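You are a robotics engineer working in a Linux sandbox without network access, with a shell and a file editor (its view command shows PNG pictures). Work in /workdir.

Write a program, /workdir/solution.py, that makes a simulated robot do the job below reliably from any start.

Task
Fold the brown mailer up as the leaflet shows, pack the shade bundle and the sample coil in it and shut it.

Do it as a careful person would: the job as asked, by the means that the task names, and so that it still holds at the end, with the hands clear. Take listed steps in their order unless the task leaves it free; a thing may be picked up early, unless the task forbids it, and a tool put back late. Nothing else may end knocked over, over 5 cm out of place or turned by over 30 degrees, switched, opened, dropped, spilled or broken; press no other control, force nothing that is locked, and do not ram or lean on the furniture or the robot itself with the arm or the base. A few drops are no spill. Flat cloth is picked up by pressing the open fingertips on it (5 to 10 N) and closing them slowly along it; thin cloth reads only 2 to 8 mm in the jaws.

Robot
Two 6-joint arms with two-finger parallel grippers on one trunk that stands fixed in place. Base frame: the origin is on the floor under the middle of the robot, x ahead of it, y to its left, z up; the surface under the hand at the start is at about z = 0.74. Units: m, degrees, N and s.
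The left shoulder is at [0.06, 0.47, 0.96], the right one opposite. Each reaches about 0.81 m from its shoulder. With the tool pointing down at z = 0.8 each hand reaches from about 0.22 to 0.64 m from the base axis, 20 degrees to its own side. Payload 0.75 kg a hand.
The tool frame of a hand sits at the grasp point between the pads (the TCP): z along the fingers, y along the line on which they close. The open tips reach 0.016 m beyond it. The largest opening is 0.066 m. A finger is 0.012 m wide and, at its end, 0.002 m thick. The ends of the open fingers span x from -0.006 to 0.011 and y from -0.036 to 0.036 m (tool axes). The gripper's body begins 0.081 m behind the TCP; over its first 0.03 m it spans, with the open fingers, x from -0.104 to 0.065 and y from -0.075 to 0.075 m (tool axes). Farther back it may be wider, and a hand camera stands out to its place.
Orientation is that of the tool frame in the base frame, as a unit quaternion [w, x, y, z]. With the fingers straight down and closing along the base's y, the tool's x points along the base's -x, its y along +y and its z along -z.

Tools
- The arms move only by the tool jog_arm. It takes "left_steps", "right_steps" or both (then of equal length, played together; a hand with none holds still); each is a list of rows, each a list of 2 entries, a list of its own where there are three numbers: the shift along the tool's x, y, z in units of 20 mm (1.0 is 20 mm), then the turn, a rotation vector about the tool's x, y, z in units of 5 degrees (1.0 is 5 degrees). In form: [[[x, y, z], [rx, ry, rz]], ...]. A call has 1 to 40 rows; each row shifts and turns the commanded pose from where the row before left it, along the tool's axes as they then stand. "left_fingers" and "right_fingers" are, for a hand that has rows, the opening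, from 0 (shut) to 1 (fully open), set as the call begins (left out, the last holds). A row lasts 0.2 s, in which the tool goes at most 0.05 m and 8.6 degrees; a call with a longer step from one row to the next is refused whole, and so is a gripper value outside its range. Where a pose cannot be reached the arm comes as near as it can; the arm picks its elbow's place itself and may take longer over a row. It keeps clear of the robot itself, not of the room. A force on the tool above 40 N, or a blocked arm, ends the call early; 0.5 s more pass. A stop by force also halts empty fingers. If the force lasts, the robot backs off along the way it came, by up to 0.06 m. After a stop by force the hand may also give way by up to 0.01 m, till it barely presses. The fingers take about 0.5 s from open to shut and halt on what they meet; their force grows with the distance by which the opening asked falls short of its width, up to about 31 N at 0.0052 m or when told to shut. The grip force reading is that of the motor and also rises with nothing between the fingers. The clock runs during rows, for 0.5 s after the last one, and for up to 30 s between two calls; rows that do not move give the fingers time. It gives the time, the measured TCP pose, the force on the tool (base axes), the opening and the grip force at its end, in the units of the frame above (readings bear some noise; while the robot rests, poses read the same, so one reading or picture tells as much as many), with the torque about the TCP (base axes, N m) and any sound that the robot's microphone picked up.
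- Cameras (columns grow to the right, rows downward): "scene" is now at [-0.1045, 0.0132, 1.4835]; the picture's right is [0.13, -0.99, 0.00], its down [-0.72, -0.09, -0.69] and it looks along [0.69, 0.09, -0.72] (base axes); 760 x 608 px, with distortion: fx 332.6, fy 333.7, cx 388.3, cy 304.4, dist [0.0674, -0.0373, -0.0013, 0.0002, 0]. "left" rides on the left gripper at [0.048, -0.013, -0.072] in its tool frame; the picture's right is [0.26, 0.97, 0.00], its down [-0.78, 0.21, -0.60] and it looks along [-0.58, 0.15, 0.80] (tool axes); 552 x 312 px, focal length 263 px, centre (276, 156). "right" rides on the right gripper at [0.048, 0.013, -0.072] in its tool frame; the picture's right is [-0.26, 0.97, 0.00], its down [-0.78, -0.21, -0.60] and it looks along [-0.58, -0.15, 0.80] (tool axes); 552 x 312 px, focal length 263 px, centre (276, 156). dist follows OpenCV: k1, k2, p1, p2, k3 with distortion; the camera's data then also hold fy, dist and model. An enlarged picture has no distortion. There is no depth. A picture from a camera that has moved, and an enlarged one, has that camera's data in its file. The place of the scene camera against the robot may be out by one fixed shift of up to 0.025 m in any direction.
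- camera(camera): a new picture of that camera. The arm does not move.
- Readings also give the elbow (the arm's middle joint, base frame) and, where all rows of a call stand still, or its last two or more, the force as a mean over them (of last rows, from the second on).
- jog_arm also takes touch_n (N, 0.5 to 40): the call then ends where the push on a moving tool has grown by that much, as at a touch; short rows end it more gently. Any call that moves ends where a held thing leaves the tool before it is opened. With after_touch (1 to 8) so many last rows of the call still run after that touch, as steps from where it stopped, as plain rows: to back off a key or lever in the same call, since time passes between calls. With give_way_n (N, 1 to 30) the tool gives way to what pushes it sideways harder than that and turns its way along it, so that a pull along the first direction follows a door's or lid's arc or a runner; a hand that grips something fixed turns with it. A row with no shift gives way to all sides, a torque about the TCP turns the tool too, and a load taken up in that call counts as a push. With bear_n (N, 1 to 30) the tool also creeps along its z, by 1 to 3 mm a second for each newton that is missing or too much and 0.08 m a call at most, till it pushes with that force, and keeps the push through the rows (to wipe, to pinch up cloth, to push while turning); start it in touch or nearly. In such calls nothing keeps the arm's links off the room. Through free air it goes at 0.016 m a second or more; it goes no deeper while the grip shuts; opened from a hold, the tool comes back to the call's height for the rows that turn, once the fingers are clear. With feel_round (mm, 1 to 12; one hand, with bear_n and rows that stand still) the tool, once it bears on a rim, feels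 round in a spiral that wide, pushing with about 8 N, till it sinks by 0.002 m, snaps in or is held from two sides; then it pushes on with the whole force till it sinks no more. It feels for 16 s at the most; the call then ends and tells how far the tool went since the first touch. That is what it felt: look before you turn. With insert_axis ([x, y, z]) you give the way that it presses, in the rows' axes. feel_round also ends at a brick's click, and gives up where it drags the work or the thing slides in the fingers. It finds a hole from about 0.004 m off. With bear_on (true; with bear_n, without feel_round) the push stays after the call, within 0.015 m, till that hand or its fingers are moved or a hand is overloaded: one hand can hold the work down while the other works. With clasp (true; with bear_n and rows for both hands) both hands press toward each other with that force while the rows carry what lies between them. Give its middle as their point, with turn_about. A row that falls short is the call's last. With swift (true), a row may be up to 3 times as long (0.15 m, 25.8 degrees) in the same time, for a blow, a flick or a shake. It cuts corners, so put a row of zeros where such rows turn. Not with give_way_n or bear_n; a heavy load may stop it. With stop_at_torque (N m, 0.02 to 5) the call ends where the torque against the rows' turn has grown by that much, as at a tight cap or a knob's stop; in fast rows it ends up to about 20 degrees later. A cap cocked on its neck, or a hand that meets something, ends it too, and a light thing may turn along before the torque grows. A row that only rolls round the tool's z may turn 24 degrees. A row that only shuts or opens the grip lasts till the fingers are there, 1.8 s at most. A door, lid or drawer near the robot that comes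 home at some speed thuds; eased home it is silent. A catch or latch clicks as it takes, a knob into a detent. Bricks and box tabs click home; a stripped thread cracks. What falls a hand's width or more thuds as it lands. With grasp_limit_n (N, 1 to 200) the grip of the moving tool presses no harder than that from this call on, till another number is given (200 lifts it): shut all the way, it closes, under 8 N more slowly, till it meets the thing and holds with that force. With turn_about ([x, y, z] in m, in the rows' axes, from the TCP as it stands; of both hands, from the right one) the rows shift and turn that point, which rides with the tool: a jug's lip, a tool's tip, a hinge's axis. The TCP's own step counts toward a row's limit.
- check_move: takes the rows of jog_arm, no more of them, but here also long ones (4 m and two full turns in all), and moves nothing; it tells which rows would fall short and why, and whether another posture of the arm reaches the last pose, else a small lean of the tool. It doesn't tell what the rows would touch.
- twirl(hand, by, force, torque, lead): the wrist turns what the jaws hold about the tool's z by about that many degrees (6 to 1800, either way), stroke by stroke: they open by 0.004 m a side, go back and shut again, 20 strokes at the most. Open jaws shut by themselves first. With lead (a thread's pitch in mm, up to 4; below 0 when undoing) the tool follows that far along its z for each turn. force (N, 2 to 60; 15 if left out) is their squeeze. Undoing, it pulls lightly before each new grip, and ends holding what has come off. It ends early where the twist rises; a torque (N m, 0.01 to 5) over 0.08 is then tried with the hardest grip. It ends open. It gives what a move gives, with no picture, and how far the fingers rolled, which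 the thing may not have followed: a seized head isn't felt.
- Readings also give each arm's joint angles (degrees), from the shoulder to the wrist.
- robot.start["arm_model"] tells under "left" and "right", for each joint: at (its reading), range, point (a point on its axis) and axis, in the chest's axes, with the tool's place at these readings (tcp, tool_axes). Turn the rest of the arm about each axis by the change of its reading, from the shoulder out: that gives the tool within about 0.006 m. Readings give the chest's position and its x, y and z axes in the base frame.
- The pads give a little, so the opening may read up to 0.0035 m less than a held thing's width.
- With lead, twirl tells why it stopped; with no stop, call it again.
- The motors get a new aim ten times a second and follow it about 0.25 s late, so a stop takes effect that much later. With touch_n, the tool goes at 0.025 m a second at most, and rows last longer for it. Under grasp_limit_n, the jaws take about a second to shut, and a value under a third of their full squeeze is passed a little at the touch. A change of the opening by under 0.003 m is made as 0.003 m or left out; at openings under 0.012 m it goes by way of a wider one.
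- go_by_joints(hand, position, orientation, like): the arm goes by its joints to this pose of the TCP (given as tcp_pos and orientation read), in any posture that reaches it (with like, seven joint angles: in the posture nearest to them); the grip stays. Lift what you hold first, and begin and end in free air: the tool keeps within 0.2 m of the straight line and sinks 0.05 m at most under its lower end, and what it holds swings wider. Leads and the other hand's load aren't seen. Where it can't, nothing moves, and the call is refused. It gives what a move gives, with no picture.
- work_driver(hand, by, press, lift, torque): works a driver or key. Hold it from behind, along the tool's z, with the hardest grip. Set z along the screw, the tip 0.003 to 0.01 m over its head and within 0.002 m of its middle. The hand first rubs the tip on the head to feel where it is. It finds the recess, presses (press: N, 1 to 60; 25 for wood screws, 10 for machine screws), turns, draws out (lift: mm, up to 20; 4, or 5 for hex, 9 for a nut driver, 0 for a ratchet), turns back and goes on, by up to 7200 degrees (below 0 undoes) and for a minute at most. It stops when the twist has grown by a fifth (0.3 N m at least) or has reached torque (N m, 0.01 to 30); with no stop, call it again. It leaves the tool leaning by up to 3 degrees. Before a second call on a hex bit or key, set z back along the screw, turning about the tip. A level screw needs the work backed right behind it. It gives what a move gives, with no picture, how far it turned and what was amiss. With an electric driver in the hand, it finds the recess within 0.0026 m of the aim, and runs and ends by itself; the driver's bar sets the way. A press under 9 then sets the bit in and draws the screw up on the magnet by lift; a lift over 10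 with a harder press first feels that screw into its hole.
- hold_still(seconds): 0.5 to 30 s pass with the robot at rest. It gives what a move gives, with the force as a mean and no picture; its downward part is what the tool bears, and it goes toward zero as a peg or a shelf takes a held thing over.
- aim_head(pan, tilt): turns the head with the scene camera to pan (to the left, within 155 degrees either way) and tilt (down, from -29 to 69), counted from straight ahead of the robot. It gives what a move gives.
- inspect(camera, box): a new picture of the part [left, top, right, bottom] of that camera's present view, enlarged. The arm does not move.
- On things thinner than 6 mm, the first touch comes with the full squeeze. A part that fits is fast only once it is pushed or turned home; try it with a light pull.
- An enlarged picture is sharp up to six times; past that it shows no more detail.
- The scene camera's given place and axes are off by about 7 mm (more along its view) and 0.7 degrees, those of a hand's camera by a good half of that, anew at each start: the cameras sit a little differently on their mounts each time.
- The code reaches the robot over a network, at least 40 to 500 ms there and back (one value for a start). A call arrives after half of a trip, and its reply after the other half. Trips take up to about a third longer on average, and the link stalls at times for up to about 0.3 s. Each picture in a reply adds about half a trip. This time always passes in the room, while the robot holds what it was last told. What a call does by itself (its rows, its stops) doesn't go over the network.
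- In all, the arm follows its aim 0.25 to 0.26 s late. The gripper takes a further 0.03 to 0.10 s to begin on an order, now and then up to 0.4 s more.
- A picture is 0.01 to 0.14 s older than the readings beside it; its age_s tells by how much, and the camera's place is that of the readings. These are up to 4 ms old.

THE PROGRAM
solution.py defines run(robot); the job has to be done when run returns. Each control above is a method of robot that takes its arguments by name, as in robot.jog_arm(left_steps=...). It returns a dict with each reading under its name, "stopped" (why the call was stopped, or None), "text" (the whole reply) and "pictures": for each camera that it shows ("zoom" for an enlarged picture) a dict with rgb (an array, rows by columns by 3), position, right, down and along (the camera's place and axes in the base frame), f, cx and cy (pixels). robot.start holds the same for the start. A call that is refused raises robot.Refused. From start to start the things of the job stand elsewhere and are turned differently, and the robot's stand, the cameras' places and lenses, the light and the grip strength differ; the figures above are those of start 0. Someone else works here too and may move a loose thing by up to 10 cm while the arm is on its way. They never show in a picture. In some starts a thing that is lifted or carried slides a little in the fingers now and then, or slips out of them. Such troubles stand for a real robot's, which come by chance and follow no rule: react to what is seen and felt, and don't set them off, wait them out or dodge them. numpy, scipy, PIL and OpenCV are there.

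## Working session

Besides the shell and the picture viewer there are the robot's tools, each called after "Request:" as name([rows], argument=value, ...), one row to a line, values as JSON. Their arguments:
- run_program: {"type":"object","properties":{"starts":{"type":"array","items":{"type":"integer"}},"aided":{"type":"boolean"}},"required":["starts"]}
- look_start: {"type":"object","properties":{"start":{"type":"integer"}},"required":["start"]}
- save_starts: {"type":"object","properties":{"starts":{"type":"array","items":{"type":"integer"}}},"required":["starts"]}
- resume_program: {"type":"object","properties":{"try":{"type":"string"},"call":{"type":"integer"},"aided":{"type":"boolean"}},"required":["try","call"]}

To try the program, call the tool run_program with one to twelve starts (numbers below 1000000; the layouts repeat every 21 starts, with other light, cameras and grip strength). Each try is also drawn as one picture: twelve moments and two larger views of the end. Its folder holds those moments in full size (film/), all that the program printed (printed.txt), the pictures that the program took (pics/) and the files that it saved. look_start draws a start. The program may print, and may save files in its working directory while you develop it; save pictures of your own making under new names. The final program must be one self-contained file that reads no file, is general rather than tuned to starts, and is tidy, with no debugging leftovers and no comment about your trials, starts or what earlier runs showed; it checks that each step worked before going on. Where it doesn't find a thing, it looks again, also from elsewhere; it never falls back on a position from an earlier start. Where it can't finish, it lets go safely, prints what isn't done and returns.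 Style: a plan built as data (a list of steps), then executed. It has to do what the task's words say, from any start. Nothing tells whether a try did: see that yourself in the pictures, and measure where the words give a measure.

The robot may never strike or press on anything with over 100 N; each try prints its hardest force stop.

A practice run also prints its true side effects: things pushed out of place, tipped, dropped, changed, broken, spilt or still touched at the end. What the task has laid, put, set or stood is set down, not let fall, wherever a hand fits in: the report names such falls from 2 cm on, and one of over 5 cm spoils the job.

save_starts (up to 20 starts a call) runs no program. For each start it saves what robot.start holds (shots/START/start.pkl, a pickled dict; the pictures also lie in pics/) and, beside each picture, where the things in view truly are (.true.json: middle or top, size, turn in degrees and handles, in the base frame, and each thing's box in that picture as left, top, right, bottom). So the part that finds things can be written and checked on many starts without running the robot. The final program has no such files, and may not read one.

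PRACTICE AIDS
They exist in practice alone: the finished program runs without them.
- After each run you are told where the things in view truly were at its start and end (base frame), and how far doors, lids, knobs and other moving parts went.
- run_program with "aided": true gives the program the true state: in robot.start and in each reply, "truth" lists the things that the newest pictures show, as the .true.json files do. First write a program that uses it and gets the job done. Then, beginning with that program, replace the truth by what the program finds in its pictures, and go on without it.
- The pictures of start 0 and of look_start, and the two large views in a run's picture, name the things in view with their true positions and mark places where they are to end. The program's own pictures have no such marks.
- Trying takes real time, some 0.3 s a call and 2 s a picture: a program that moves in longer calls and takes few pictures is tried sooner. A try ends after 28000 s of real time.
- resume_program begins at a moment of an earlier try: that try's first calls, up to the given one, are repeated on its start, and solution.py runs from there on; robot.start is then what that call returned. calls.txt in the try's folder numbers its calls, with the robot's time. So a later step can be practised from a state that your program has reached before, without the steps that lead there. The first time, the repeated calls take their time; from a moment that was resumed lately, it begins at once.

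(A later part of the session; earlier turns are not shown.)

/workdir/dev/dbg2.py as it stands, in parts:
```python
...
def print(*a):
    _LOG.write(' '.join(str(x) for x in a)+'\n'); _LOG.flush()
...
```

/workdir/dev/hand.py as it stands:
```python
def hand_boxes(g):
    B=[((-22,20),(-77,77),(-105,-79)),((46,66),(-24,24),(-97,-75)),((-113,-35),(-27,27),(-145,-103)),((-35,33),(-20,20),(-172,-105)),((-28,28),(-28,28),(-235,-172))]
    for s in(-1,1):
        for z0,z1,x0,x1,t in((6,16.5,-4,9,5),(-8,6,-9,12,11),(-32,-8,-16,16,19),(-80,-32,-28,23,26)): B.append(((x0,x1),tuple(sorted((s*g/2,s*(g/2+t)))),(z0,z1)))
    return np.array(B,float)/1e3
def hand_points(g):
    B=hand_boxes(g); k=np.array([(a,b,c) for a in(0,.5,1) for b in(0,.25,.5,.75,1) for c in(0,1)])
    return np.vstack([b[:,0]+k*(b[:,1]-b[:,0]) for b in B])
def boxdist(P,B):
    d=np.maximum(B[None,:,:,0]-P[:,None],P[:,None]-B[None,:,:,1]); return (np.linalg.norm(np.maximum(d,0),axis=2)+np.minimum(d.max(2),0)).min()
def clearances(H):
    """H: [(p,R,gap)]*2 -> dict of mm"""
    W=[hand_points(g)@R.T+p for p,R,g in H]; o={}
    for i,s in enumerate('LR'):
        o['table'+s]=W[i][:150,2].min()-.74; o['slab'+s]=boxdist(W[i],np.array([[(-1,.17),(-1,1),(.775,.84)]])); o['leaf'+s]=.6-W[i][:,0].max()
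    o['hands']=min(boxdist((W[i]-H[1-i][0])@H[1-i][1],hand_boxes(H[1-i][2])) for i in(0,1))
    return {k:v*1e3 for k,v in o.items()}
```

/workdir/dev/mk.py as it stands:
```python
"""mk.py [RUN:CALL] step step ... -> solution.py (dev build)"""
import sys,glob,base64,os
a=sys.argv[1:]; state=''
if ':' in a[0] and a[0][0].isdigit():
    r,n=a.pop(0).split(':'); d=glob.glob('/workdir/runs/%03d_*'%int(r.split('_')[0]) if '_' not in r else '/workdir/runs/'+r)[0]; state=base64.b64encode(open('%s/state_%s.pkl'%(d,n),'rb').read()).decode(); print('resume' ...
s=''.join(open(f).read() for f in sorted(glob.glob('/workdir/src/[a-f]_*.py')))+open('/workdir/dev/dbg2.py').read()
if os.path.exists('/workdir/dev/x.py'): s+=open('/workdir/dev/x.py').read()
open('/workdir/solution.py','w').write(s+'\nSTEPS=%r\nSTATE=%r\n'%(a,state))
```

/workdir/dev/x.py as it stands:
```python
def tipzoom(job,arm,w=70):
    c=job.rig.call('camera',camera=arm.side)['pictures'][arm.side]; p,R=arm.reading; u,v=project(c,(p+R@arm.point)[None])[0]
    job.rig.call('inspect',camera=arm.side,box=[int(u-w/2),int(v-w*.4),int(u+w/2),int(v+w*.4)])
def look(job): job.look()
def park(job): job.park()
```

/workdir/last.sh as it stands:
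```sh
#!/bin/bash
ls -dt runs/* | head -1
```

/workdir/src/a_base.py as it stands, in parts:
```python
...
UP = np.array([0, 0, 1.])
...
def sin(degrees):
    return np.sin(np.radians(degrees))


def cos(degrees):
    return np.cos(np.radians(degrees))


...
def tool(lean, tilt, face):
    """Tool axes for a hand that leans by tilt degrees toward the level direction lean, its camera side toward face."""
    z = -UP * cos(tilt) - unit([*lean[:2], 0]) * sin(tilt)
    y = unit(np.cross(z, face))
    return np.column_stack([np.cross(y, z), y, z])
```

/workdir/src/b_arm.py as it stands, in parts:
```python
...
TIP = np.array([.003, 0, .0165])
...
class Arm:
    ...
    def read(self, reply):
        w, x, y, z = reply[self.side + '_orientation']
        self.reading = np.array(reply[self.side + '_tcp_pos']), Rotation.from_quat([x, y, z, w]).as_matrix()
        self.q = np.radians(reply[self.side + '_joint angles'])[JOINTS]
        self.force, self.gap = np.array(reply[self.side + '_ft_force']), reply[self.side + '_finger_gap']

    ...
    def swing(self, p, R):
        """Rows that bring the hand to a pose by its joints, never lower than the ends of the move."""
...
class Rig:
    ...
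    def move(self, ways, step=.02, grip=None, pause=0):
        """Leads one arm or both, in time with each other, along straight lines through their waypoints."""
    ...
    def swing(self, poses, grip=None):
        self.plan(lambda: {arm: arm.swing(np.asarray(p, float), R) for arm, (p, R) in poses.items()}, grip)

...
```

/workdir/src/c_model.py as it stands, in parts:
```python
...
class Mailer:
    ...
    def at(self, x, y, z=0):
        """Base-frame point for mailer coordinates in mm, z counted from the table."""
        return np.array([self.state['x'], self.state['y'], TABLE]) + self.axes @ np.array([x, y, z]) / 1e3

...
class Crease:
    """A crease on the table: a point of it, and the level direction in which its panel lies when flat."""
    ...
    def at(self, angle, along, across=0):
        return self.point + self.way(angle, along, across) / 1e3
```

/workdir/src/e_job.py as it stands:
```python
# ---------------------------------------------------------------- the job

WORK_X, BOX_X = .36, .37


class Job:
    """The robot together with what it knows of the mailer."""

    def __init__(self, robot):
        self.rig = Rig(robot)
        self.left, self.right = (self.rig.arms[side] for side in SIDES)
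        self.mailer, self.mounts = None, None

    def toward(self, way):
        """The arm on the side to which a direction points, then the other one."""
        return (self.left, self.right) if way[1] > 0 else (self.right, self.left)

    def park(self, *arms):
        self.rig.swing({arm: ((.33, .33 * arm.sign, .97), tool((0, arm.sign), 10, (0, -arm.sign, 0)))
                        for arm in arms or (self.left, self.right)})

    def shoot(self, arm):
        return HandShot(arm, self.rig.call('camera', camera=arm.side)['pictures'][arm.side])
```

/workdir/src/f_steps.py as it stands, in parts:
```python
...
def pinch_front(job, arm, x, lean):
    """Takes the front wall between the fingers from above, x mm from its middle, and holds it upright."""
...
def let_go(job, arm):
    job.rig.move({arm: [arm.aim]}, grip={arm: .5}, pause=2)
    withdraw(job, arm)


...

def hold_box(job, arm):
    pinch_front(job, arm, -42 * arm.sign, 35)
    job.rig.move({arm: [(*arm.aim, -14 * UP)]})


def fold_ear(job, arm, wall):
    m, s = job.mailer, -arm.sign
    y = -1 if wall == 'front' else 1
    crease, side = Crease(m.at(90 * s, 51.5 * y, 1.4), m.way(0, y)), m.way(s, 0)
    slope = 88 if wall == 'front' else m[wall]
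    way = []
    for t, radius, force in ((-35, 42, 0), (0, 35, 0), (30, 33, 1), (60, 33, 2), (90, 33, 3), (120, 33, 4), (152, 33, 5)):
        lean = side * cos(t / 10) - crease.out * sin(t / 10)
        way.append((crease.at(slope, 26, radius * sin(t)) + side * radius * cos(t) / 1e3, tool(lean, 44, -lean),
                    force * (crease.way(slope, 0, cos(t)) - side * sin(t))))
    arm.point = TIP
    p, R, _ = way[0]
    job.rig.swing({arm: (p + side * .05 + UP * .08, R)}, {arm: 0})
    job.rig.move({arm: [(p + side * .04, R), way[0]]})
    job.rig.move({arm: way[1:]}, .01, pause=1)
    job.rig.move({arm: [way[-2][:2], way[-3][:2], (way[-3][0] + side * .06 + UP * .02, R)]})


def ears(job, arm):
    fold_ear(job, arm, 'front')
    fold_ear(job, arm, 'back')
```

Request:
resume_program(try="runs/042_start2", call=66, aided=true)

```text
start 2: the program ran to its end; ended at 323 s after 58 calls; force stops 0; side effects: mailer front is still touched; picture: runs/047_start2/film.png
truly, at the start (base frame, m): brown mailer middle [0.341, -0.035, 0.741], turned -90.0 degrees; shade bundle middle [0.622, -0.321, 0.748], turned -50.0 degrees; brown mailer inside top [0.345, -0.035, 0.743], turned -90.0 degrees; sample coil middle [0.448, 0.323, 0.749], turned 30.0 degrees; brown mailer right inner wall middle [0.342, -0.223, 0.741], turned to -0.0 degrees (shut 90.0, open 0.0); brown mailer right wall top middle [0.342, -0.191, 0.741], turned to -0.0 degrees (shut 90.0, open 0.0); brown mailer right outer wall middle [0.342, -0.158, 0.741], turned to -0.0 degrees (shut 90.0, open 0.0); brown mailer right back ear middle [0.421, -0.147, 0.741], turned to 0.0 degrees (shut 90.0, open 0.0); brown mailer left wall top middle [0.341, 0.121, 0.741],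 turned to -0.0 degrees (shut 90.0, open 0.0); brown mailer right front ear middle [0.262, -0.147, 0.741], turned to -0.0 degrees (shut 90.0, open 0.0); brown mailer left inner wall middle [0.341, 0.153, 0.741], turned to -0.0 degrees (shut 90.0, open 0.0); brown mailer left outer wall middle [0.341, 0.088, 0.741], turned to -0.0 degrees (shut 90.0, open 0.0); brown mailer left front ear middle [0.262, 0.077, 0.741], turned to -0.0 degrees (shut 90.0, open 0.0); brown mailer left back ear middle [0.421, 0.078, 0.741], turned to 0.0 degrees (shut 90.0, open 0.0); brown mailer right lid wing middle [0.502, -0.138, 0.741], turned to 0.0 degrees (shut 90.0, open 0.0); brown mailer back wall middle [0.423, -0.035, 0.741], turned to -0.0 degrees (shut 90.0, open 0.0)
truly, at the end (base frame, m): brown mailer middle [0.37, 0.001, 0.741], turned -89.0 degrees; shade bundle middle [0.622, -0.321, 0.748], turned -50.0 degrees; brown mailer inside top [0.374, 0.001, 0.743], turned -89.0 degrees; sample coil middle [0.448, 0.323, 0.749], turned 30.0 degrees; brown mailer right front ear middle [0.319, -0.112, 0.77], turned to -0.9 degrees (shut 90.0, open 0.0); brown mailer front wall middle [0.318, 0.0, 0.771], turned to 90.1 degrees (shut 90.0, open 0.0); brown mailer left wall top middle [0.368, 0.157, 0.742], turned to -0.0 degrees (shut 90.0, open 0.0); brown mailer left back ear middle [0.422, 0.097, 0.777], turned to 76.3 degrees (shut 90.0, open 0.0); brown mailer left inner wall middle [0.367, 0.189, 0.742], turned to -0.0 degrees (shut 90.0, open 0.0); brown mailer left outer wall middle [0.368, 0.124, 0.742], turned to 0.2 degrees (shut 90.0, open 0.0); brown mailer right outer wall middle [0.371, -0.122, 0.742], turned to 0.2 degrees (shut 90.0, open 0.0); brown mailer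 left front ear middle [0.34, 0.09, 0.77], turned to 90.0 degrees (shut 90.0, open 0.0); brown mailer left lid wing middle [0.502, 0.106, 0.811], turned to 0.1 degrees (shut 90.0, open 0.0); brown mailer right wall top middle [0.372, -0.155, 0.742], turned to 0.1 degrees (shut 90.0, open 0.0); brown mailer right back ear middle [0.442, -0.111, 0.762], turned to -1.0 degrees (shut 90.0, open 0.0); brown mailer back wall middle [0.441, 0.002, 0.764], turned to 48.8 degrees (shut 90.0, open 0.0)
truly, parts that move: brown mailer right inner wall turns from 90 (shut) to 0 (open) degrees: -0 at the start, -0 to -0 on the way, -0 at the end; brown mailer right wall top turns from 90 (shut) to 0 (open) degrees: -0 at the start, -0 to 0.1 on the way, 0.1 at the end; brown mailer right outer wall turns from 90 (shut) to 0 (open) degrees: -0 at the start, -0 to 0.2 on the way, 0.2 at the end; brown mailer right back ear turns from 90 (shut) to 0 (open) degrees: 0 at the start, -5.6 to 0.1 on the way, -1 at the end; brown mailer left wall top turns from 90 (shut) to 0 (open) degrees: -0 at the start, -0 to -0 on the way, -0 at the end; brown mailer right front ear turns from 90 (shut) to 0 (open) degrees: -0 at the start, -1 to -0 on the way, -0.9 at the end; brown mailer left inner wall turns from 90 (shut) to 0 (open) degrees: -0 at the start, -0 to -0 on the way, -0 at the end; brown mailer left outer wall turns from 90 (shut) to 0 (open) degrees: -0 at the start, -0 to 0.4 on the way, 0.2 at the end
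```

```bash
cd /workdir; cat $(./last.sh)/log.txt
```

```text
== raise_back
[67] r [ -1 -16 102] e[-1 -1 -1] F[-3 -5 0] M(357,-45,-4.0) F=72 Lfe=-1 Rfe=-1
[68] r [ -3 -16 4] e[-2 0 1] F[ 0 -4 17] M(358,-44,-4.0) F=70 Lfe=-1 Rfe=-1
[69] l [ -1 274 39] e[-1 0 -1] F[ 0 -2 2] M(357,-44,-4.0) F=70 Lfe=-1 Rfe=-1
[70] l [ -2 261 0] e[-2 -2 0] F[-6 14 10] M(357,-44,-4.0) F=70 Lfe=-1 Rfe=-1
[71] l [ -3 252 31] e[-1 1 -3] F[-4 17 3] M(358,-45,-4.3) F=70 T=37 Lfe=-1 Rfe=-1
[72] l [ -2 270 49] e[ 0 0 -1] F[ 4 -3 -2] M(358,-45,-4.3) F=70 T=15 Lfe=-1 Rfe=-1
True
[73] l [ -3 271 3] e[-2 -1 1] F[-4 1 3] M(357,-45,-4.3) F=70 T=15 Lfe=-1 Rfe=-1
[74] l [ -3 238 52] e[-1 1 -2] F[-1 2 -3] M(357,-45,-4.3) F=70 B=8 Lid=7 T=19
[75] l [ -2 229 57] e[-2 -7 3] F[ 2 -5 1] M(357,-44,-4.0) F=70 B=7 Lid=8 T=31
[76] l [ -3 168 153] e[-3 -2 0] F[ 3 -4 0] M(357,-43,-4.0) F=70 B=49 Lid=3 T=5
[77] l [ 1 203 190] e[1 0 0] F[ 5 -2 -1] M(357,-43,-4.0) F=70 B=42 T=2
   saved 77
== raise_back2
[78] l [ 0 248 170] e[-1 0 0] F[ 4 -2 -2] M(357,-43,-4.0) F=70 B=42 T=2
[79] l [ -1 133 11] e[-1 0 -1] F[-4 1 3] M(357,-43,-4.0) F=70 B=49 T=2
[80] l [-9 18 32] e[-9 1 -2] F[-8 18 13] M(357,-43,-4.0) F=70 B=138 Lid=-45 T=2 Lbe=-6 Rbe=-6
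[81] l [ -1 254 147] e[-1 1 -3] F[-1 -1 -3] M(357,-43,-4.0) F=70 B=67 Lid=-18 T=2 Lbe=-1 Rbe=-1
[82] r [ -2 -37 134] e[-1 -1 -2] F[-1 0 -4] M(358,-43,-4.0) F=69 B=66 Lid=-18 T=2 Lbe=-1 Rbe=-1
   saved 82
== park
   saved 83
== look
[84] look M(358,-43,-4.0) F=69 B=66 Lid=-18 T=2 Lbe=-1 Rbe=-1
   saved 84
== face_robot
[85] r [-28 -65 130] e[ 0 -1 -1] F[-3 -5 0] M(358,-43,-4.0) F=69 B=66 Lid=-18 T=2 Lbe=-1 Rbe=-1
[86] r [-27 -65 35] e[ 1 -1 0] F[1 0 1] M(358,-43,-4.0) F=69 B=66 Lid=-18 T=2 Lbe=-1 Rbe=-1
[87] r [-27 -52 36] e[0 2 1] F[0 1 5] M(356,-53,-3.7) F=88 B=64 Lid=-18 T=2 Lbe=-1 Rbe=-1
[88] r [-27 -51 37] e[ 0 -2 -1] F[-2 -5 2] M(357,-45,-3.7) F=89 B=63 Lid=-18 T=2 Lbe=-1 Rbe=-1
[89] r [-27 -53 37] e[ 1 -2 -1] F[ 6 -4 2] M(370,1,-89.4) F=90 B=63 Lid=-18 T=2 Lbe=-1 Rbe=-1
[90] r [-26 -54 35] e[ 1 -2 -3] F[ 6 -4 1] M(370,1,-89.4) F=73 B=63 Lid=-18 T=2 Lbe=-1 Rbe=-1
[91] r [-27 -54 138] e[ 1 -3 -2] F[-1 0 -4] M(370,1,-89.4) F=72 B=63 Lid=-18 T=2 Lbe=-1 Rbe=-1
   saved 91
== park
   saved 92
== look
[93] look M(370,1,-89.4) F=72 B=63 Lid=-18 T=2 Lbe=-1 Rbe=-1
   saved 93
== hold_box(job,job.right)
[94] r [ 64 -63 124] e[ 1 0 -1] F[ 4 -3 2] M(370,1,-89.4) F=72 B=63 Lid=-18 T=2 Lbe=-1 Rbe=-1
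[95] r [ 44 -63 35] e[ 2 0 -1] F[ 4 -2 3] M(370,1,-89.4) F=72 B=63 Lid=-18 T=2 Lbe=-1 Rbe=-1
[96] r [ 44 -52 36] e[0 2 0] F[ 3 -1 2] M(362,2,-90.0) F=90 B=62 Lid=-19 T=2 Lbe=-1 Rbe=-1
[97] r [ 44 -52 37] e[ 1 -1 -1] F[ 4 -4 3] M(370,2,-89.7) F=90 B=62 Lid=-19 T=2 Lbe=-1 Rbe=-1
[98] r [ 44 -53 36] e[ 1 0 -2] F[-2 1 11] M(371,1,-89.7) F=90 B=62 Lid=-19 T=2 Lbe=-1 Rbe=-1
   saved 98
== look
[99] look M(371,1,-89.7) F=90 B=62 Lid=-19 T=2 Lbe=-1 Rbe=-1
   saved 99
== fold_ear(job,job.left,"front")
[100] l [-174 -77 106] e[ 0 -1 -1] F[0 1 2] M(371,1,-89.7) F=90 B=62 Lid=-19 T=2 Lbe=-1 Rbe=-1
[101] l [-166 -77 26] e[-1 0 -1] F[-3 -3 3] M(371,1,-89.7) F=90 B=62 Lid=-19 T=2 Lbe=-1 Rbe=-1
[102] l [-125 -78 26] e[-1 -1 -1] F[-2 -2 2] M(371,1,-89.7) F=90 B=62 Lid=-19 T=2 Lbe=-1 Rbe=-1
[103] l [-125 -55 27] e[ 0 -3 -1] F[-3 -4 3] M(371,1,-89.7) F=90 B=62 Lid=-19 T=2 Lfe=9 Lbe=-1 Rbe=-1
[104] l [-119 -38 27] e[-1 -2 -1] F[-2 -5 3] M(371,1,-90.0) F=90 B=62 Lid=-19 T=2 Lfe=33 Lbe=-1 Rbe=-1
[105] l [-108 -26 28] e[-1 -1 0] F[-3 -5 2] M(371,0,-90.3) F=90 B=62 Lid=-19 T=2 Lfe=63 Lbe=-1 Rbe=-1
[106] l [-89 -23 29] e[ 1 -3 0] F[-4 -3 2] M(371,0,-90.3) F=90 B=62 Lid=-19 T=2 Lfe=101 Lbe=-1 Rbe=-1
[107] l [-70 -33 29] e[ 4 -8 0] F[-4 -3 1] M(371,0,-90.3) F=90 B=62 Lid=-19 T=2 Lfe=147 Lbe=-1 Rbe=-1
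[108] l [-60 -40 29] e[ 2 -5 1] F[-7 1 4] M(370,1,-89.1) F=90 B=62 Lid=-19 T=2 Lfe=172 Lbe=-1 Rbe=-1
[109] l [-75 -21 28] e[-1 1 -1] F[ 3 4 -3] M(370,1,-89.1) F=90 B=62 Lid=-19 T=2 Lfe=125 Lbe=-1 Rbe=-1
[110] l [-91 -17 27] e[-1 0 -1] F[ 3 4 -4] M(370,1,-89.1) F=90 B=62 Lid=-19 T=2 Lfe=97 Lbe=-1 Rbe=-1
[111] l [-151 -18 48] e[-1 -1 -1] F[ 2 3 -3] M(370,1,-89.1) F=90 B=62 Lid=-19 T=2 Lfe=90 Lbe=-1 Rbe=-1
   saved 111
== fold_ear(job,job.left,"back")
[112] l [-175 88 93] e[-2 0 0] F[-2 -5 0] M(370,1,-89.0) F=90 B=62 Lid=-19 T=2 Lfe=90 Lbe=-1 Rbe=-1
[113] l [-164 86 13] e[ 0 -2 0] F[-2 -5 2] M(370,1,-89.1) F=90 B=62 Lid=-19 T=2 Lfe=90 Lbe=-1 Rbe=-1
[114] l [-123 86 13] e[ 1 -2 0] F[-3 -4 3] M(370,1,-89.1) F=90 B=62 Lid=-19 T=2 Lfe=90 Lbe=-1 Rbe=-1
[115] l [-126 68 23] e[-2 1 -1] F[ 1 6 -4] M(370,1,-89.1) F=90 B=70 Lid=-19 T=2 Lfe=90 Lbe=11 Rbe=-1
[116] l [-121 53 31] e[-3 1 -1] F[ 1 5 -3] M(370,1,-89.1) F=90 B=72 Lid=-19 T=2 Lfe=90 Lbe=31 Rbe=-1
[117] l [-106 39 37] e[ 0 -2 -1] F[ 0 5 -3] M(370,1,-89.1) F=90 B=72 Lid=-19 T=2 Lfe=90 Lbe=65 Rbe=-1
[118] l [-86 31 41] e[ 4 -6 1] F[ 1 1 -3] M(370,1,-89.1) F=90 B=63 Lid=-19 T=2 Lfe=90 Lbe=103 Rbe=-1
[119] l [-71 37 39] e[ 2 -3 1] F[-3 -3 3] M(370,1,-89.1) F=90 B=57 Lid=-19 T=2 Lfe=90 Lbe=126 Rbe=-1
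[120] l [-63 55 32] e[-3 3 1] F[-4 -4 2] M(370,1,-89.1) F=90 B=46 Lid=-19 T=2 Lfe=90 Lbe=148 Rbe=-1
[121] l [-74 40 37] e[-1 -1 -1] F[ 4 4 -3] M(370,1,-89.1) F=90 B=49 Lid=-19 T=2 Lfe=90 Lbe=121 Rbe=-1
[122] l [-91 38 39] e[-1 1 -1] F[ 2 4 -3] M(370,1,-89.1) F=90 B=49 Lid=-19 T=2 Lfe=90 Lbe=95 Rbe=-1
[123] l [-151 38 59] e[-2 0 -1] F[ 0 0 -4] M(370,1,-89.1) F=90 B=49 Lid=-19 T=2 Lfe=90 Lbe=76 Rbe=-1
   saved 123
== look
[124] look M(370,1,-89.1) F=90 B=49 Lid=-19 T=2 Lfe=90 Lbe=76 Rbe=-1
   saved 124
```

```bash
cd /workdir; python3 - <<'EOF'
s=open('src/f_steps.py').read()
old=s[s.index('def hold_box('):]
new='''def hold_box(job, arm):
    pinch_front(job, arm, -42 * arm.sign, 33)
    bear_down(job, arm)


def bear_down(job, arm):
    p, R = arm.aim
    job.rig.move({arm: [(p, R, -14 * UP), (p + job.mailer.way(0, -.002), R, job.mailer.way(0, -2, -14))]})


def fold_ear(job, arm, wall):
    m, s = job.mailer, -arm.sign
    y = -1 if wall == 'front' else 1
    crease, side = Crease(m.at(90 * s, 51.5 * y, 1.4), m.way(0, y)), m.way(s, 0)
    slope = 86 if wall == 'front' else m[wall] + 8
    way = []
    for t, height, radius, force in ((-40, 30, 42, 0), (0, 22, 37, 0), (30, 18, 37, 1), (60, 15, 37, 1), (90, 14, 37, 1.5),
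                                     (120, 14, 37, 2), (147, 14, 37, 2.5)):
        lean = side * cos(t / 10) - crease.out * sin(t / 10)
        way.append((crease.at(slope, height, radius * sin(t)) + side * radius * cos(t) / 1e3, tool(lean, 44, -lean),
                    force * (crease.way(slope, 0, cos(t)) - side * sin(t))))
    arm.point = TIP
    p, R, _ = way[0]
    job.rig.swing({arm: (p + side * .05 + UP * .08, R)}, {arm: 0})
    job.rig.move({arm: [(p + side * .04, R), way[0]]})
    job.rig.move({arm: way[1:]}, .01, pause=1)
    job.rig.move({arm: [way[-2][:2], way[-3][:2], (way[-3][0] + side * .06 + UP * .02, R)]})


def ears(job, arm):
    fold_ear(job, arm, 'front')
    fold_ear(job, arm, 'back')


def side_wall(job, arm):
    m, s, holder = job.mailer, -arm.sign, job.other(arm)
    crease, face = Crease(m.at(93.3 * s, 0, 1.4), m.way(s, 0)), m.way(0, -1)
    R, arm.point, grasp = tool(crease.out, 42, face), TIP, holder.aim
    job.rig.swing({arm: (m.at(235 * s, 0, 70), R)}, {arm: 0})
    job.rig.move({arm: [(m.at(235 * s, 0, 3), R)], holder: [(grasp[0] + UP * .03, grasp[1])]})
    job.rig.move({arm: [(m.at(210 * s, 0, 3), R)]})
    job.rig.move({arm: [(m.at(205 * s, 0, 12), R)], holder: [grasp]})
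    bear_down(job, holder)


def side_wall2(job, arm):
    m, s, holder = job.mailer, -arm.sign, job.other(arm)
    crease, face = Crease(m.at(93.3 * s, 0, 1.4), m.way(s, 0)), m.way(0, -1)

    def spot(outer, rolled, along=42):
        return crease.at(outer, 59) + crease.way(outer + rolled / 2, .0068, 0) + crease.way(outer + rolled, along, -3) / 1e3

    def edge(outer, rolled):
        return spot(outer, rolled, 57) - crease.way(73, .015, 0)
    R = tool(crease.out, 42, face)
    job.rig.move({arm: [(edge(o, r), R, crease.way(o + r, 0, 1.5)) for o, r in ((20, 20), (35, 28), (45, 32))]
                  + [(spot(o, r), R, crease.way(o + r, 0, 2)) for o, r in ((60, 38), (75, 45), (88, 55))]}, .012)


def side_wall3(job, arm):
    m, s, holder = job.mailer, -arm.sign, job.other(arm)
    crease, face = Crease(m.at(93.3 * s, 0, 1.4), m.way(s, 0)), m.way(0, -1)

    def spot(outer, rolled, along=42):
        return crease.at(outer, 59) + crease.way(outer + rolled / 2, .0068, 0) + crease.way(outer + rolled, along, -3) / 1e3
    for gap, rolled, lean in ((25, 65, 38), (52, 80, 30), (52, 100, 18), (44, 122, 6), (34, 140, 0), (22, 158, 0)):
        R = tool(crease.out, lean, face)
        p = spot(90, rolled) + R[:, 1] * np.sign(R[:, 1] @ crease.out) * gap / 2e3
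        job.rig.move({arm: [(p, R, crease.way(90 + rolled, 0, 2))]}, .012, grip={arm: gap / 66})
    job.rig.move({arm: [(m.at(89.5 * s, 0, 16), R)]}, .012, grip={arm: 0}, pause=3)
    print('click' in job.rig.heard)


def side_wall4(job, arm):
    let_go(job, arm)


'''
s=s.replace(old,new)
open('src/f_steps.py','w').write(s)
s=open('src/e_job.py').read()
s=s.replace('''    def park(self''','''    def other(self, arm):
        return self.left if arm is self.right else self.right

    def park(self'''); open('src/e_job.py','w').write(s)
EOF
python3 dev/mk.py begin calibrate 'assume(job,x=.37,y=0,yaw=-90,front=70,back=62,lid=-12)'  'hold_box(job,job.right)' 'assume(job,front=88)' 'ears(job,job.left)' 'assume(job,left_front_ear=90,left_back_ear=85)'  'side_wall(job,job.left)' 'side_wall2(job,job.left)' 'side_wall3(job,job.left)' && python3 dev/fake.py 2 c | tail -16
```

```text
== ears(job,job.left)
    J5l=24@42 J5r=25@36 tableL=22@38 ~F_l=3@38 ~F_r=-1@36 ~Lbe_l=-4@42 ~Lfe_l=-2@38 ~Rfe_r=5@36
   saved 43
== assume(job,left_front_ear=90,left_back_ear=85)
    
   saved 43
== side_wall(job,job.left)
    J5r=24@48 tableL=22@46 ~F_r=-2@48 ~Li_l=-0@46 ~Rfe_r=5@44
   saved 48
== side_wall2(job,job.left)
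    J5r=24@49 ~F_r=-2@49 ~Rfe_r=5@49
   saved 49
== side_wall3(job,job.left)
False
    J5r=24@50 hands=39@54 ~F_r=-2@50 ~Lbe_l=1@56 ~Lfe_l=-3@56 ~Rfe_r=5@50
   saved 56
```

```bash
cd /workdir; python3 dev/mk.py 47:93 'hold_box(job,job.right)' look 'ears(job,job.left)!' 'let_go(job,job.right)' park look 'hold_box(job,job.left)' look 'ears(job,job.right)!' look 'side_wall(job,job.right)!!' 'side_wall2(job,job.right)!!' 'side_wall3(job,job.right)!' look 'side_wall4(job,job.right)!' look
```

```text
resume runs/047_start2 93
```

Request:
resume_program(try="runs/047_start2", call=93, aided=true)

```text
start 2: the program ran to its end; ended at 386 s after 56 calls; force stops 0; side effects: mailer front is still touched; mailer does not stay where it was left; picture: runs/048_start2/film.png
truly, at the start (base frame, m): brown mailer middle [0.341, -0.035, 0.741], turned -90.0 degrees; shade bundle middle [0.622, -0.321, 0.748], turned -50.0 degrees; brown mailer inside top [0.345, -0.035, 0.743], turned -90.0 degrees; sample coil middle [0.448, 0.323, 0.749], turned 30.0 degrees; brown mailer right inner wall middle [0.342, -0.223, 0.741], turned to -0.0 degrees (shut 90.0, open 0.0); brown mailer right wall top middle [0.342, -0.191, 0.741], turned to -0.0 degrees (shut 90.0, open 0.0); brown mailer right outer wall middle [0.342, -0.158, 0.741], turned to -0.0 degrees (shut 90.0, open 0.0); brown mailer right back ear middle [0.421, -0.147, 0.741], turned to 0.0 degrees (shut 90.0, open 0.0); brown mailer left wall top middle [0.341, 0.121, 0.741], turned to -0.0 degrees (shut 90.0, open 0.0); brown mailer right front ear middle [0.262, -0.147, 0.741], turned to -0.0 degrees (shut 90.0, open 0.0); brown mailer left inner wall middle [0.341, 0.153, 0.741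], turned to -0.0 degrees (shut 90.0, open 0.0); brown mailer left outer wall middle [0.341, 0.088, 0.741], turned to -0.0 degrees (shut 90.0, open 0.0); brown mailer left front ear middle [0.262, 0.077, 0.741], turned to -0.0 degrees (shut 90.0, open 0.0); brown mailer left back ear middle [0.421, 0.078, 0.741], turned to 0.0 degrees (shut 90.0, open 0.0); brown mailer right lid wing middle [0.502, -0.138, 0.741], turned to 0.0 degrees (shut 90.0, open 0.0); brown mailer back wall middle [0.423, -0.035, 0.741], turned to -0.0 degrees (shut 90.0, open 0.0)
truly, at the end (base frame, m): brown mailer middle [0.352, -0.016, 0.754], turned -92.0 degrees; shade bundle middle [0.622, -0.321, 0.748], turned -50.0 degrees; brown mailer inside top [0.356, -0.016, 0.755], turned -92.0 degrees; sample coil middle [0.448, 0.323, 0.749], turned 30.0 degrees; brown mailer left front ear middle [0.324, 0.08, 0.77], turned to 83.3 degrees (shut 90.0, open 0.0); brown mailer front wall middle [0.3, -0.011, 0.783], turned to 88.8 degrees (shut 90.0, open 0.0); brown mailer right inner wall middle [0.349, -0.116, 0.838], turned to 55.6 degrees (shut 90.0, open 0.0); brown mailer left outer wall middle [0.355, 0.106, 0.742], turned to 8.4 degrees (shut 90.0, open 0.0); brown mailer right wall top middle [0.348, -0.141, 0.82], turned to 36.5 degrees (shut 90.0, open 0.0); brown mailer right back ear middle [0.395, -0.107, 0.802], turned to 78.2 degrees (shut 90.0, open 0.0); brown mailer right lid wing middle [0.467, -0.111, 0.852], turned to 0.1 degrees (shut 90.0, open 0.0); brown mailer left back ear middle [0.4, 0.081, 0.776], turned to 76.6 degrees (shut 90.0, open 0.0); brown mailer right outer wall middle [0.349, -0.125, 0.791], turned to 49.2 degrees (shut 90.0, open 0.0); brown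 mailer right front ear middle [0.319, -0.103, 0.795], turned to 85.0 degrees (shut 90.0, open 0.0); brown mailer left wall top middle [0.356, 0.138, 0.742], turned to 0.1 degrees (shut 90.0, open 0.0); brown mailer back wall middle [0.418, -0.015, 0.78], turned to 60.7 degrees (shut 90.0, open 0.0)
truly, parts that move: brown mailer right inner wall turns from 90 (shut) to 0 (open) degrees: -0 at the start, -0 to 106.5 on the way, 55.6 at the end; brown mailer right wall top turns from 90 (shut) to 0 (open) degrees: -0 at the start, -0 to 70.1 on the way, 36.5 at the end; brown mailer right outer wall turns from 90 (shut) to 0 (open) degrees: -0 at the start, -0 to 90.5 on the way, 49.2 at the end; brown mailer right back ear turns from 90 (shut) to 0 (open) degrees: 0 at the start, -5.6 to 151.2 on the way, 78.2 at the end; brown mailer left wall top turns from 90 (shut) to 0 (open) degrees: -0 at the start, -0 to 0.1 on the way, 0.1 at the end; brown mailer right front ear turns from 90 (shut) to 0 (open) degrees: -0 at the start, -1 to 161.1 on the way, 85 at the end; brown mailer left inner wall turns from 90 (shut) to 0 (open) degrees: -0 at the start, -0 to -0 on the way, -0 at the end; brown mailer left outer wall turns from 90 (shut) to 0 (open) degrees: -0 at the start, -0 to 10.7 on the way, 8.4 at the end
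```

```bash
cd /workdir; cat $(./last.sh)/log.txt | sed 's/ Lid=-1. T=2//'
```

```text
== hold_box(job,job.right)
   saved 98
== look
[99] look M(369,1,-89.1) F=89 B=62 Lbe=-1 Rbe=-1
   saved 99
== ears(job,job.left)
[100] l [-171 -82 109] e[ 0 -1 0] F[1 1 2] M(369,1,-89.4) F=89 B=62 Lbe=-1 Rbe=-1
[101] l [-122 -82 30] e[ 0 -1 0] F[-2 -2 2] M(369,1,-89.4) F=89 B=62 Lbe=-1 Rbe=-1
[102] l [-58 -36 17] e[ 1 -4 0] F[-4 -3 2] M(368,1,-89.4) F=89 B=62 Lfe=160 Lbe=-1 Rbe=-1
[103] l [-150 -16 36] e[ 0 -1 -2] F[ 3 3 -3] M(368,1,-89.4) F=89 B=62 Lfe=84 Lbe=-1 Rbe=-1
[104] l [-173 88 101] e[-1 -1 0] F[-2 -5 1] M(368,1,-89.0) F=89 B=62 Lfe=84 Lbe=-1 Rbe=-1
[105] l [-122 85 20] e[ 0 -3 0] F[-2 -4 2] M(368,1,-89.4) F=89 B=62 Lfe=84 Lbe=-1 Rbe=-1
[106] l [-61 41 23] e[-2 1 1] F[-4 -3 3] M(367,1,-89.1) F=89 B=57 Lfe=84 Lbe=149 Rbe=-1
[107] l [-150 25 48] e[0 2 0] F[ 2 4 -4] M(367,1,-89.1) F=89 B=57 Lfe=84 Lbe=77 Rbe=-1
   saved 107
== let_go(job,job.right)
   saved 109
== park
   saved 110
== look
[111] look M(369,1,-88.8) F=72 B=58 Lfe=84 Lbe=77 Rbe=-1
   saved 111
== hold_box(job,job.left)
   saved 116
== look
[117] look M(369,3,-88.8) F=88 B=58 Lfe=84 Lbe=77 Rbe=-1
   saved 117
== ears(job,job.right)
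[118] r [172 -80 110] e[0 0 0] F[0 2 2] M(369,3,-88.8) F=88 B=58 Lfe=84 Lbe=77 Rbe=-1
[119] r [122 -80 28] e[ 0 0 -1] F[ 2 -2 3] M(369,3,-88.8) F=88 B=58 Lfe=84 Lbe=77 Rbe=-1
[120] r [ 58 -37 16] e[-1 -5 -1] F[ 4 -2 3] M(369,3,-88.8) F=88 B=58 Lfe=84 Lbe=77 Rfe=161 Rbe=-1
[121] r [149 -14 36] e[-1 0 -1] F[-2 4 -3] M(368,3,-89.1) F=88 B=58 Lfe=84 Lbe=77 Rfe=84 Rbe=-1
[122] r [173 90 97] e[1 0 0] F[ 1 -5 1] M(368,3,-89.0) F=88 B=58 Lfe=84 Lbe=77 Rfe=84 Rbe=-1
[123] r [122 88 16] e[-1 -1 -1] F[ 3 -5 3] M(368,3,-88.8) F=88 B=58 Lfe=84 Lbe=77 Rfe=84 Rbe=-1
[124] r [60 41 21] e[ 1 1 -1] F[ 4 -4 2] M(368,3,-88.8) F=88 B=57 Lfe=84 Lbe=77 Rfe=84 Rbe=151
[125] r [151 24 47] e[ 1 0 -3] F[ 0 -1 -4] M(368,3,-88.8) F=88 B=57 Lfe=84 Lbe=77 Rfe=84 Rbe=78
   saved 125
== look
[126] look M(368,3,-88.8) F=88 B=57 Lfe=84 Lbe=77 Rfe=84 Rbe=78
   saved 126
== side_wall(job,job.right)
[127] r [236 0 67] e[ 1 0 -3] F[-2 3 -3] M(368,3,-88.8) F=88 B=57 Lfe=84 Lbe=77 Rfe=84 Rbe=78
[128] l [-44 -51 66] e[-1 -2 -2] F[-1 -1 -4] r [233 3 3] e[0 0 0] F[ 1 -3 2] M(365,0,-88.8 t16) F=74 B=57 Lfe=84 Lbe=77 Rfe=84 Rbe=78
[129] r [214 3 1] e[ 5 2 -2] F[ 4 -3 3] M(367,2,-88.8 t16) F=74 B=57 Lfe=84 Lbe=77 Rfe=84 Rbe=78
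[130] l [-42 -54 37] e[-4 1 -1] F[-4 0 5] r [211 3 10] e[ 5 4 -2] F[ 3 1 -4] M(370,4,-89.1) F=89 B=58 Lfe=84 Lbe=77 Rfe=84 Rbe=78 Ro=7 Rt=5 Ri=5
[131] l [-42 -54 37] e[-4 1 -1] F[-2 -2 12] M(370,4,-89.1) F=89 B=58 Lfe=84 Lbe=77 Rfe=84 Rbe=78 Ro=7 Rt=5 Ri=5
[132] l [-43 -54 37] e[-4 3 -1] F[-2 3 10] M(370,4,-89.1) F=88 B=58 Lfe=84 Lbe=77 Rfe=84 Rbe=78 Ro=7 Rt=5 Ri=5
   saved 132
== side_wall2(job,job.right)
[133] r [198 2 44] e[ 1 1 -1] F[ 2 -1 -4] M(369,4,-89.4) F=88 B=58 Lfe=84 Lbe=77 Rfe=84 Rbe=78 Ro=18 Rt=10 Ri=10
[134] r [172 1 75] e[1 1 0] F[ 2 -1 -2] M(369,4,-89.1) F=88 B=58 Lfe=84 Lbe=77 Rfe=84 Rbe=78 Ro=32 Rt=16 Ri=14
[135] r [150 -1 88] e[ 0 0 -1] F[ 2 0 -2] M(369,4,-89.1) F=88 B=58 Lfe=84 Lbe=77 Rfe=84 Rbe=78 Ro=49 Rt=12 Ri=9
[136] r [121 -2 100] e[-1 -2 -2] F[ 3 -4 0] M(369,4,-89.1) F=88 B=58 Lfe=84 Lbe=77 Rfe=87 Rbe=78 Ro=68 Rt=10 Ri=7
[137] r [ 90 -4 100] e[ 0 -3 -3] F[ 4 -5 1] M(369,4,-89.1) F=88 B=58 Lfe=83 Lbe=77 Rfe=89 Rbe=88 Ro=87 Rt=9 Ri=6
[138] r [65 0 90] e[ 3 0 -4] F[ 6 -5 2] M(368,4,-89.1) F=88 B=58 Lfe=83 Lbe=77 Rfe=90 Rbe=91 Ro=90 Rt=34 Ri=12
   saved 138
== side_wall3(job,job.right)
[139] r [60 0 81] e[-3 0 2] F[ 2 -3 4] M(368,4,-89.1) F=88 B=58 Lfe=83 Lbe=77 Rfe=89 Rbe=90 Ro=87 Rt=61 Ri=12
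[140] r [58 0 77] e[-14 -1 15] F[-1 -3 12] M(368,4,-89.1) F=88 B=58 Lfe=83 Lbe=77 Rfe=88 Rbe=81 Ro=77 Rt=70 Ri=35
[141] r [55 -1 69] e[-17 -1 17] F[-2 -2 14] M(368,4,-89.1) F=88 B=59 Lfe=83 Lbe=77 Rfe=88 Rbe=83 Ro=79 Rt=57 Ri=59
[142] r [56 -1 59] e[-17 -1 17] F[-3 -2 14] M(368,4,-89.1) F=88 B=58 Lfe=83 Lbe=77 Rfe=89 Rbe=86 Ro=84 Rt=34 Ri=97
[143] r [61 -1 48] e[-14 -1 15] F[-3 -1 15] M(368,3,-88.8) F=88 B=59 Lfe=83 Lbe=77 Rfe=89 Rbe=89 Ro=89 Rt=47 Ri=106
[144] r [66 -1 46] e[-14 0 22] F[-4 -2 26] M(368,4,-88.8) F=88 B=59 Lfe=83 Lbe=77 Rfe=89 Rbe=90 Ro=89 Rt=56 Ri=97
[145] r [77 0 46] e[-14 3 30] F[ 0 -3 22] M(369,5,-87.8) F=88 B=60 Lfe=83 Lbe=77 Rfe=89 Rbe=90 Ro=89 Rt=61 Ri=93
False
   saved 145
== look
[146] look M(369,5,-87.8) F=88 B=60 Lfe=83 Lbe=77 Rfe=89 Rbe=90 Ro=89 Rt=61 Ri=92
   saved 146
== side_wall4(job,job.right)
[147] r [60 -1 47] e[-27 -2 31] F[-9 0 19] M(365,1,-87.9) F=88 B=60 Lfe=83 Lbe=77 Rfe=89 Rbe=89 Ro=88 Rt=62 Ri=90
[148] r [ 67 21 139] e[ 1 0 -1] F[ 1 1 -3] M(351,-20,-91.6 t11) F=88 B=61 Lfe=83 Lbe=77 Lo=11 Rfe=85 Rbe=79 Ro=50 Rt=36 Ri=56
   saved 148
== look
[149] look M(352,-17,-91.5 t8) F=89 B=61 Lfe=83 Lbe=77 Lo=8 Rfe=85 Rbe=78 Ro=49 Rt=36 Ri=56
   saved 149
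```

```bash
cd /workdir; ls; ls runs | tail -8; wc -l src/*.py dev/*.py
```

```text
dev
last.sh
pics
runs
shots
solution.py
src
start0
041_start2
042_start2
043_start2
044_start2
045_start2
046_start2
047_start2
048_start2
   48 src/a_base.py
  230 src/b_arm.py
   87 src/c_model.py
  174 src/d_see.py
   28 src/e_job.py
  258 src/f_steps.py
   88 dev/arm.py
   38 dev/base.py
   41 dev/dbg.py
   72 dev/dbg2.py
   25 dev/e1.py
   15 dev/e2.py
   40 dev/e3.py
    9 dev/e4.py
   28 dev/e5.py
    8 dev/e6.py
   18 dev/e7.py
   15 dev/e8.py
   48 dev/fake.py
   28 dev/fitb.py
   26 dev/fitc.py
   16 dev/fitk.py
   17 dev/hand.py
    9 dev/lib.py
    8 dev/mk.py
   59 dev/model.py
    8 dev/mont.py
    6 dev/reach.py
   18 dev/rect.py
   15 dev/rect2.py
   58 dev/see.py
   46 dev/t1.py
   15 dev/t2.py
   42 dev/t3.py
   12 dev/t4.py
   34 dev/t5.py
   20 dev/t6.py
   12 dev/t7.py
   11 dev/t8.py
   12 dev/t9.py
    5 dev/x.py
 1747 total
```

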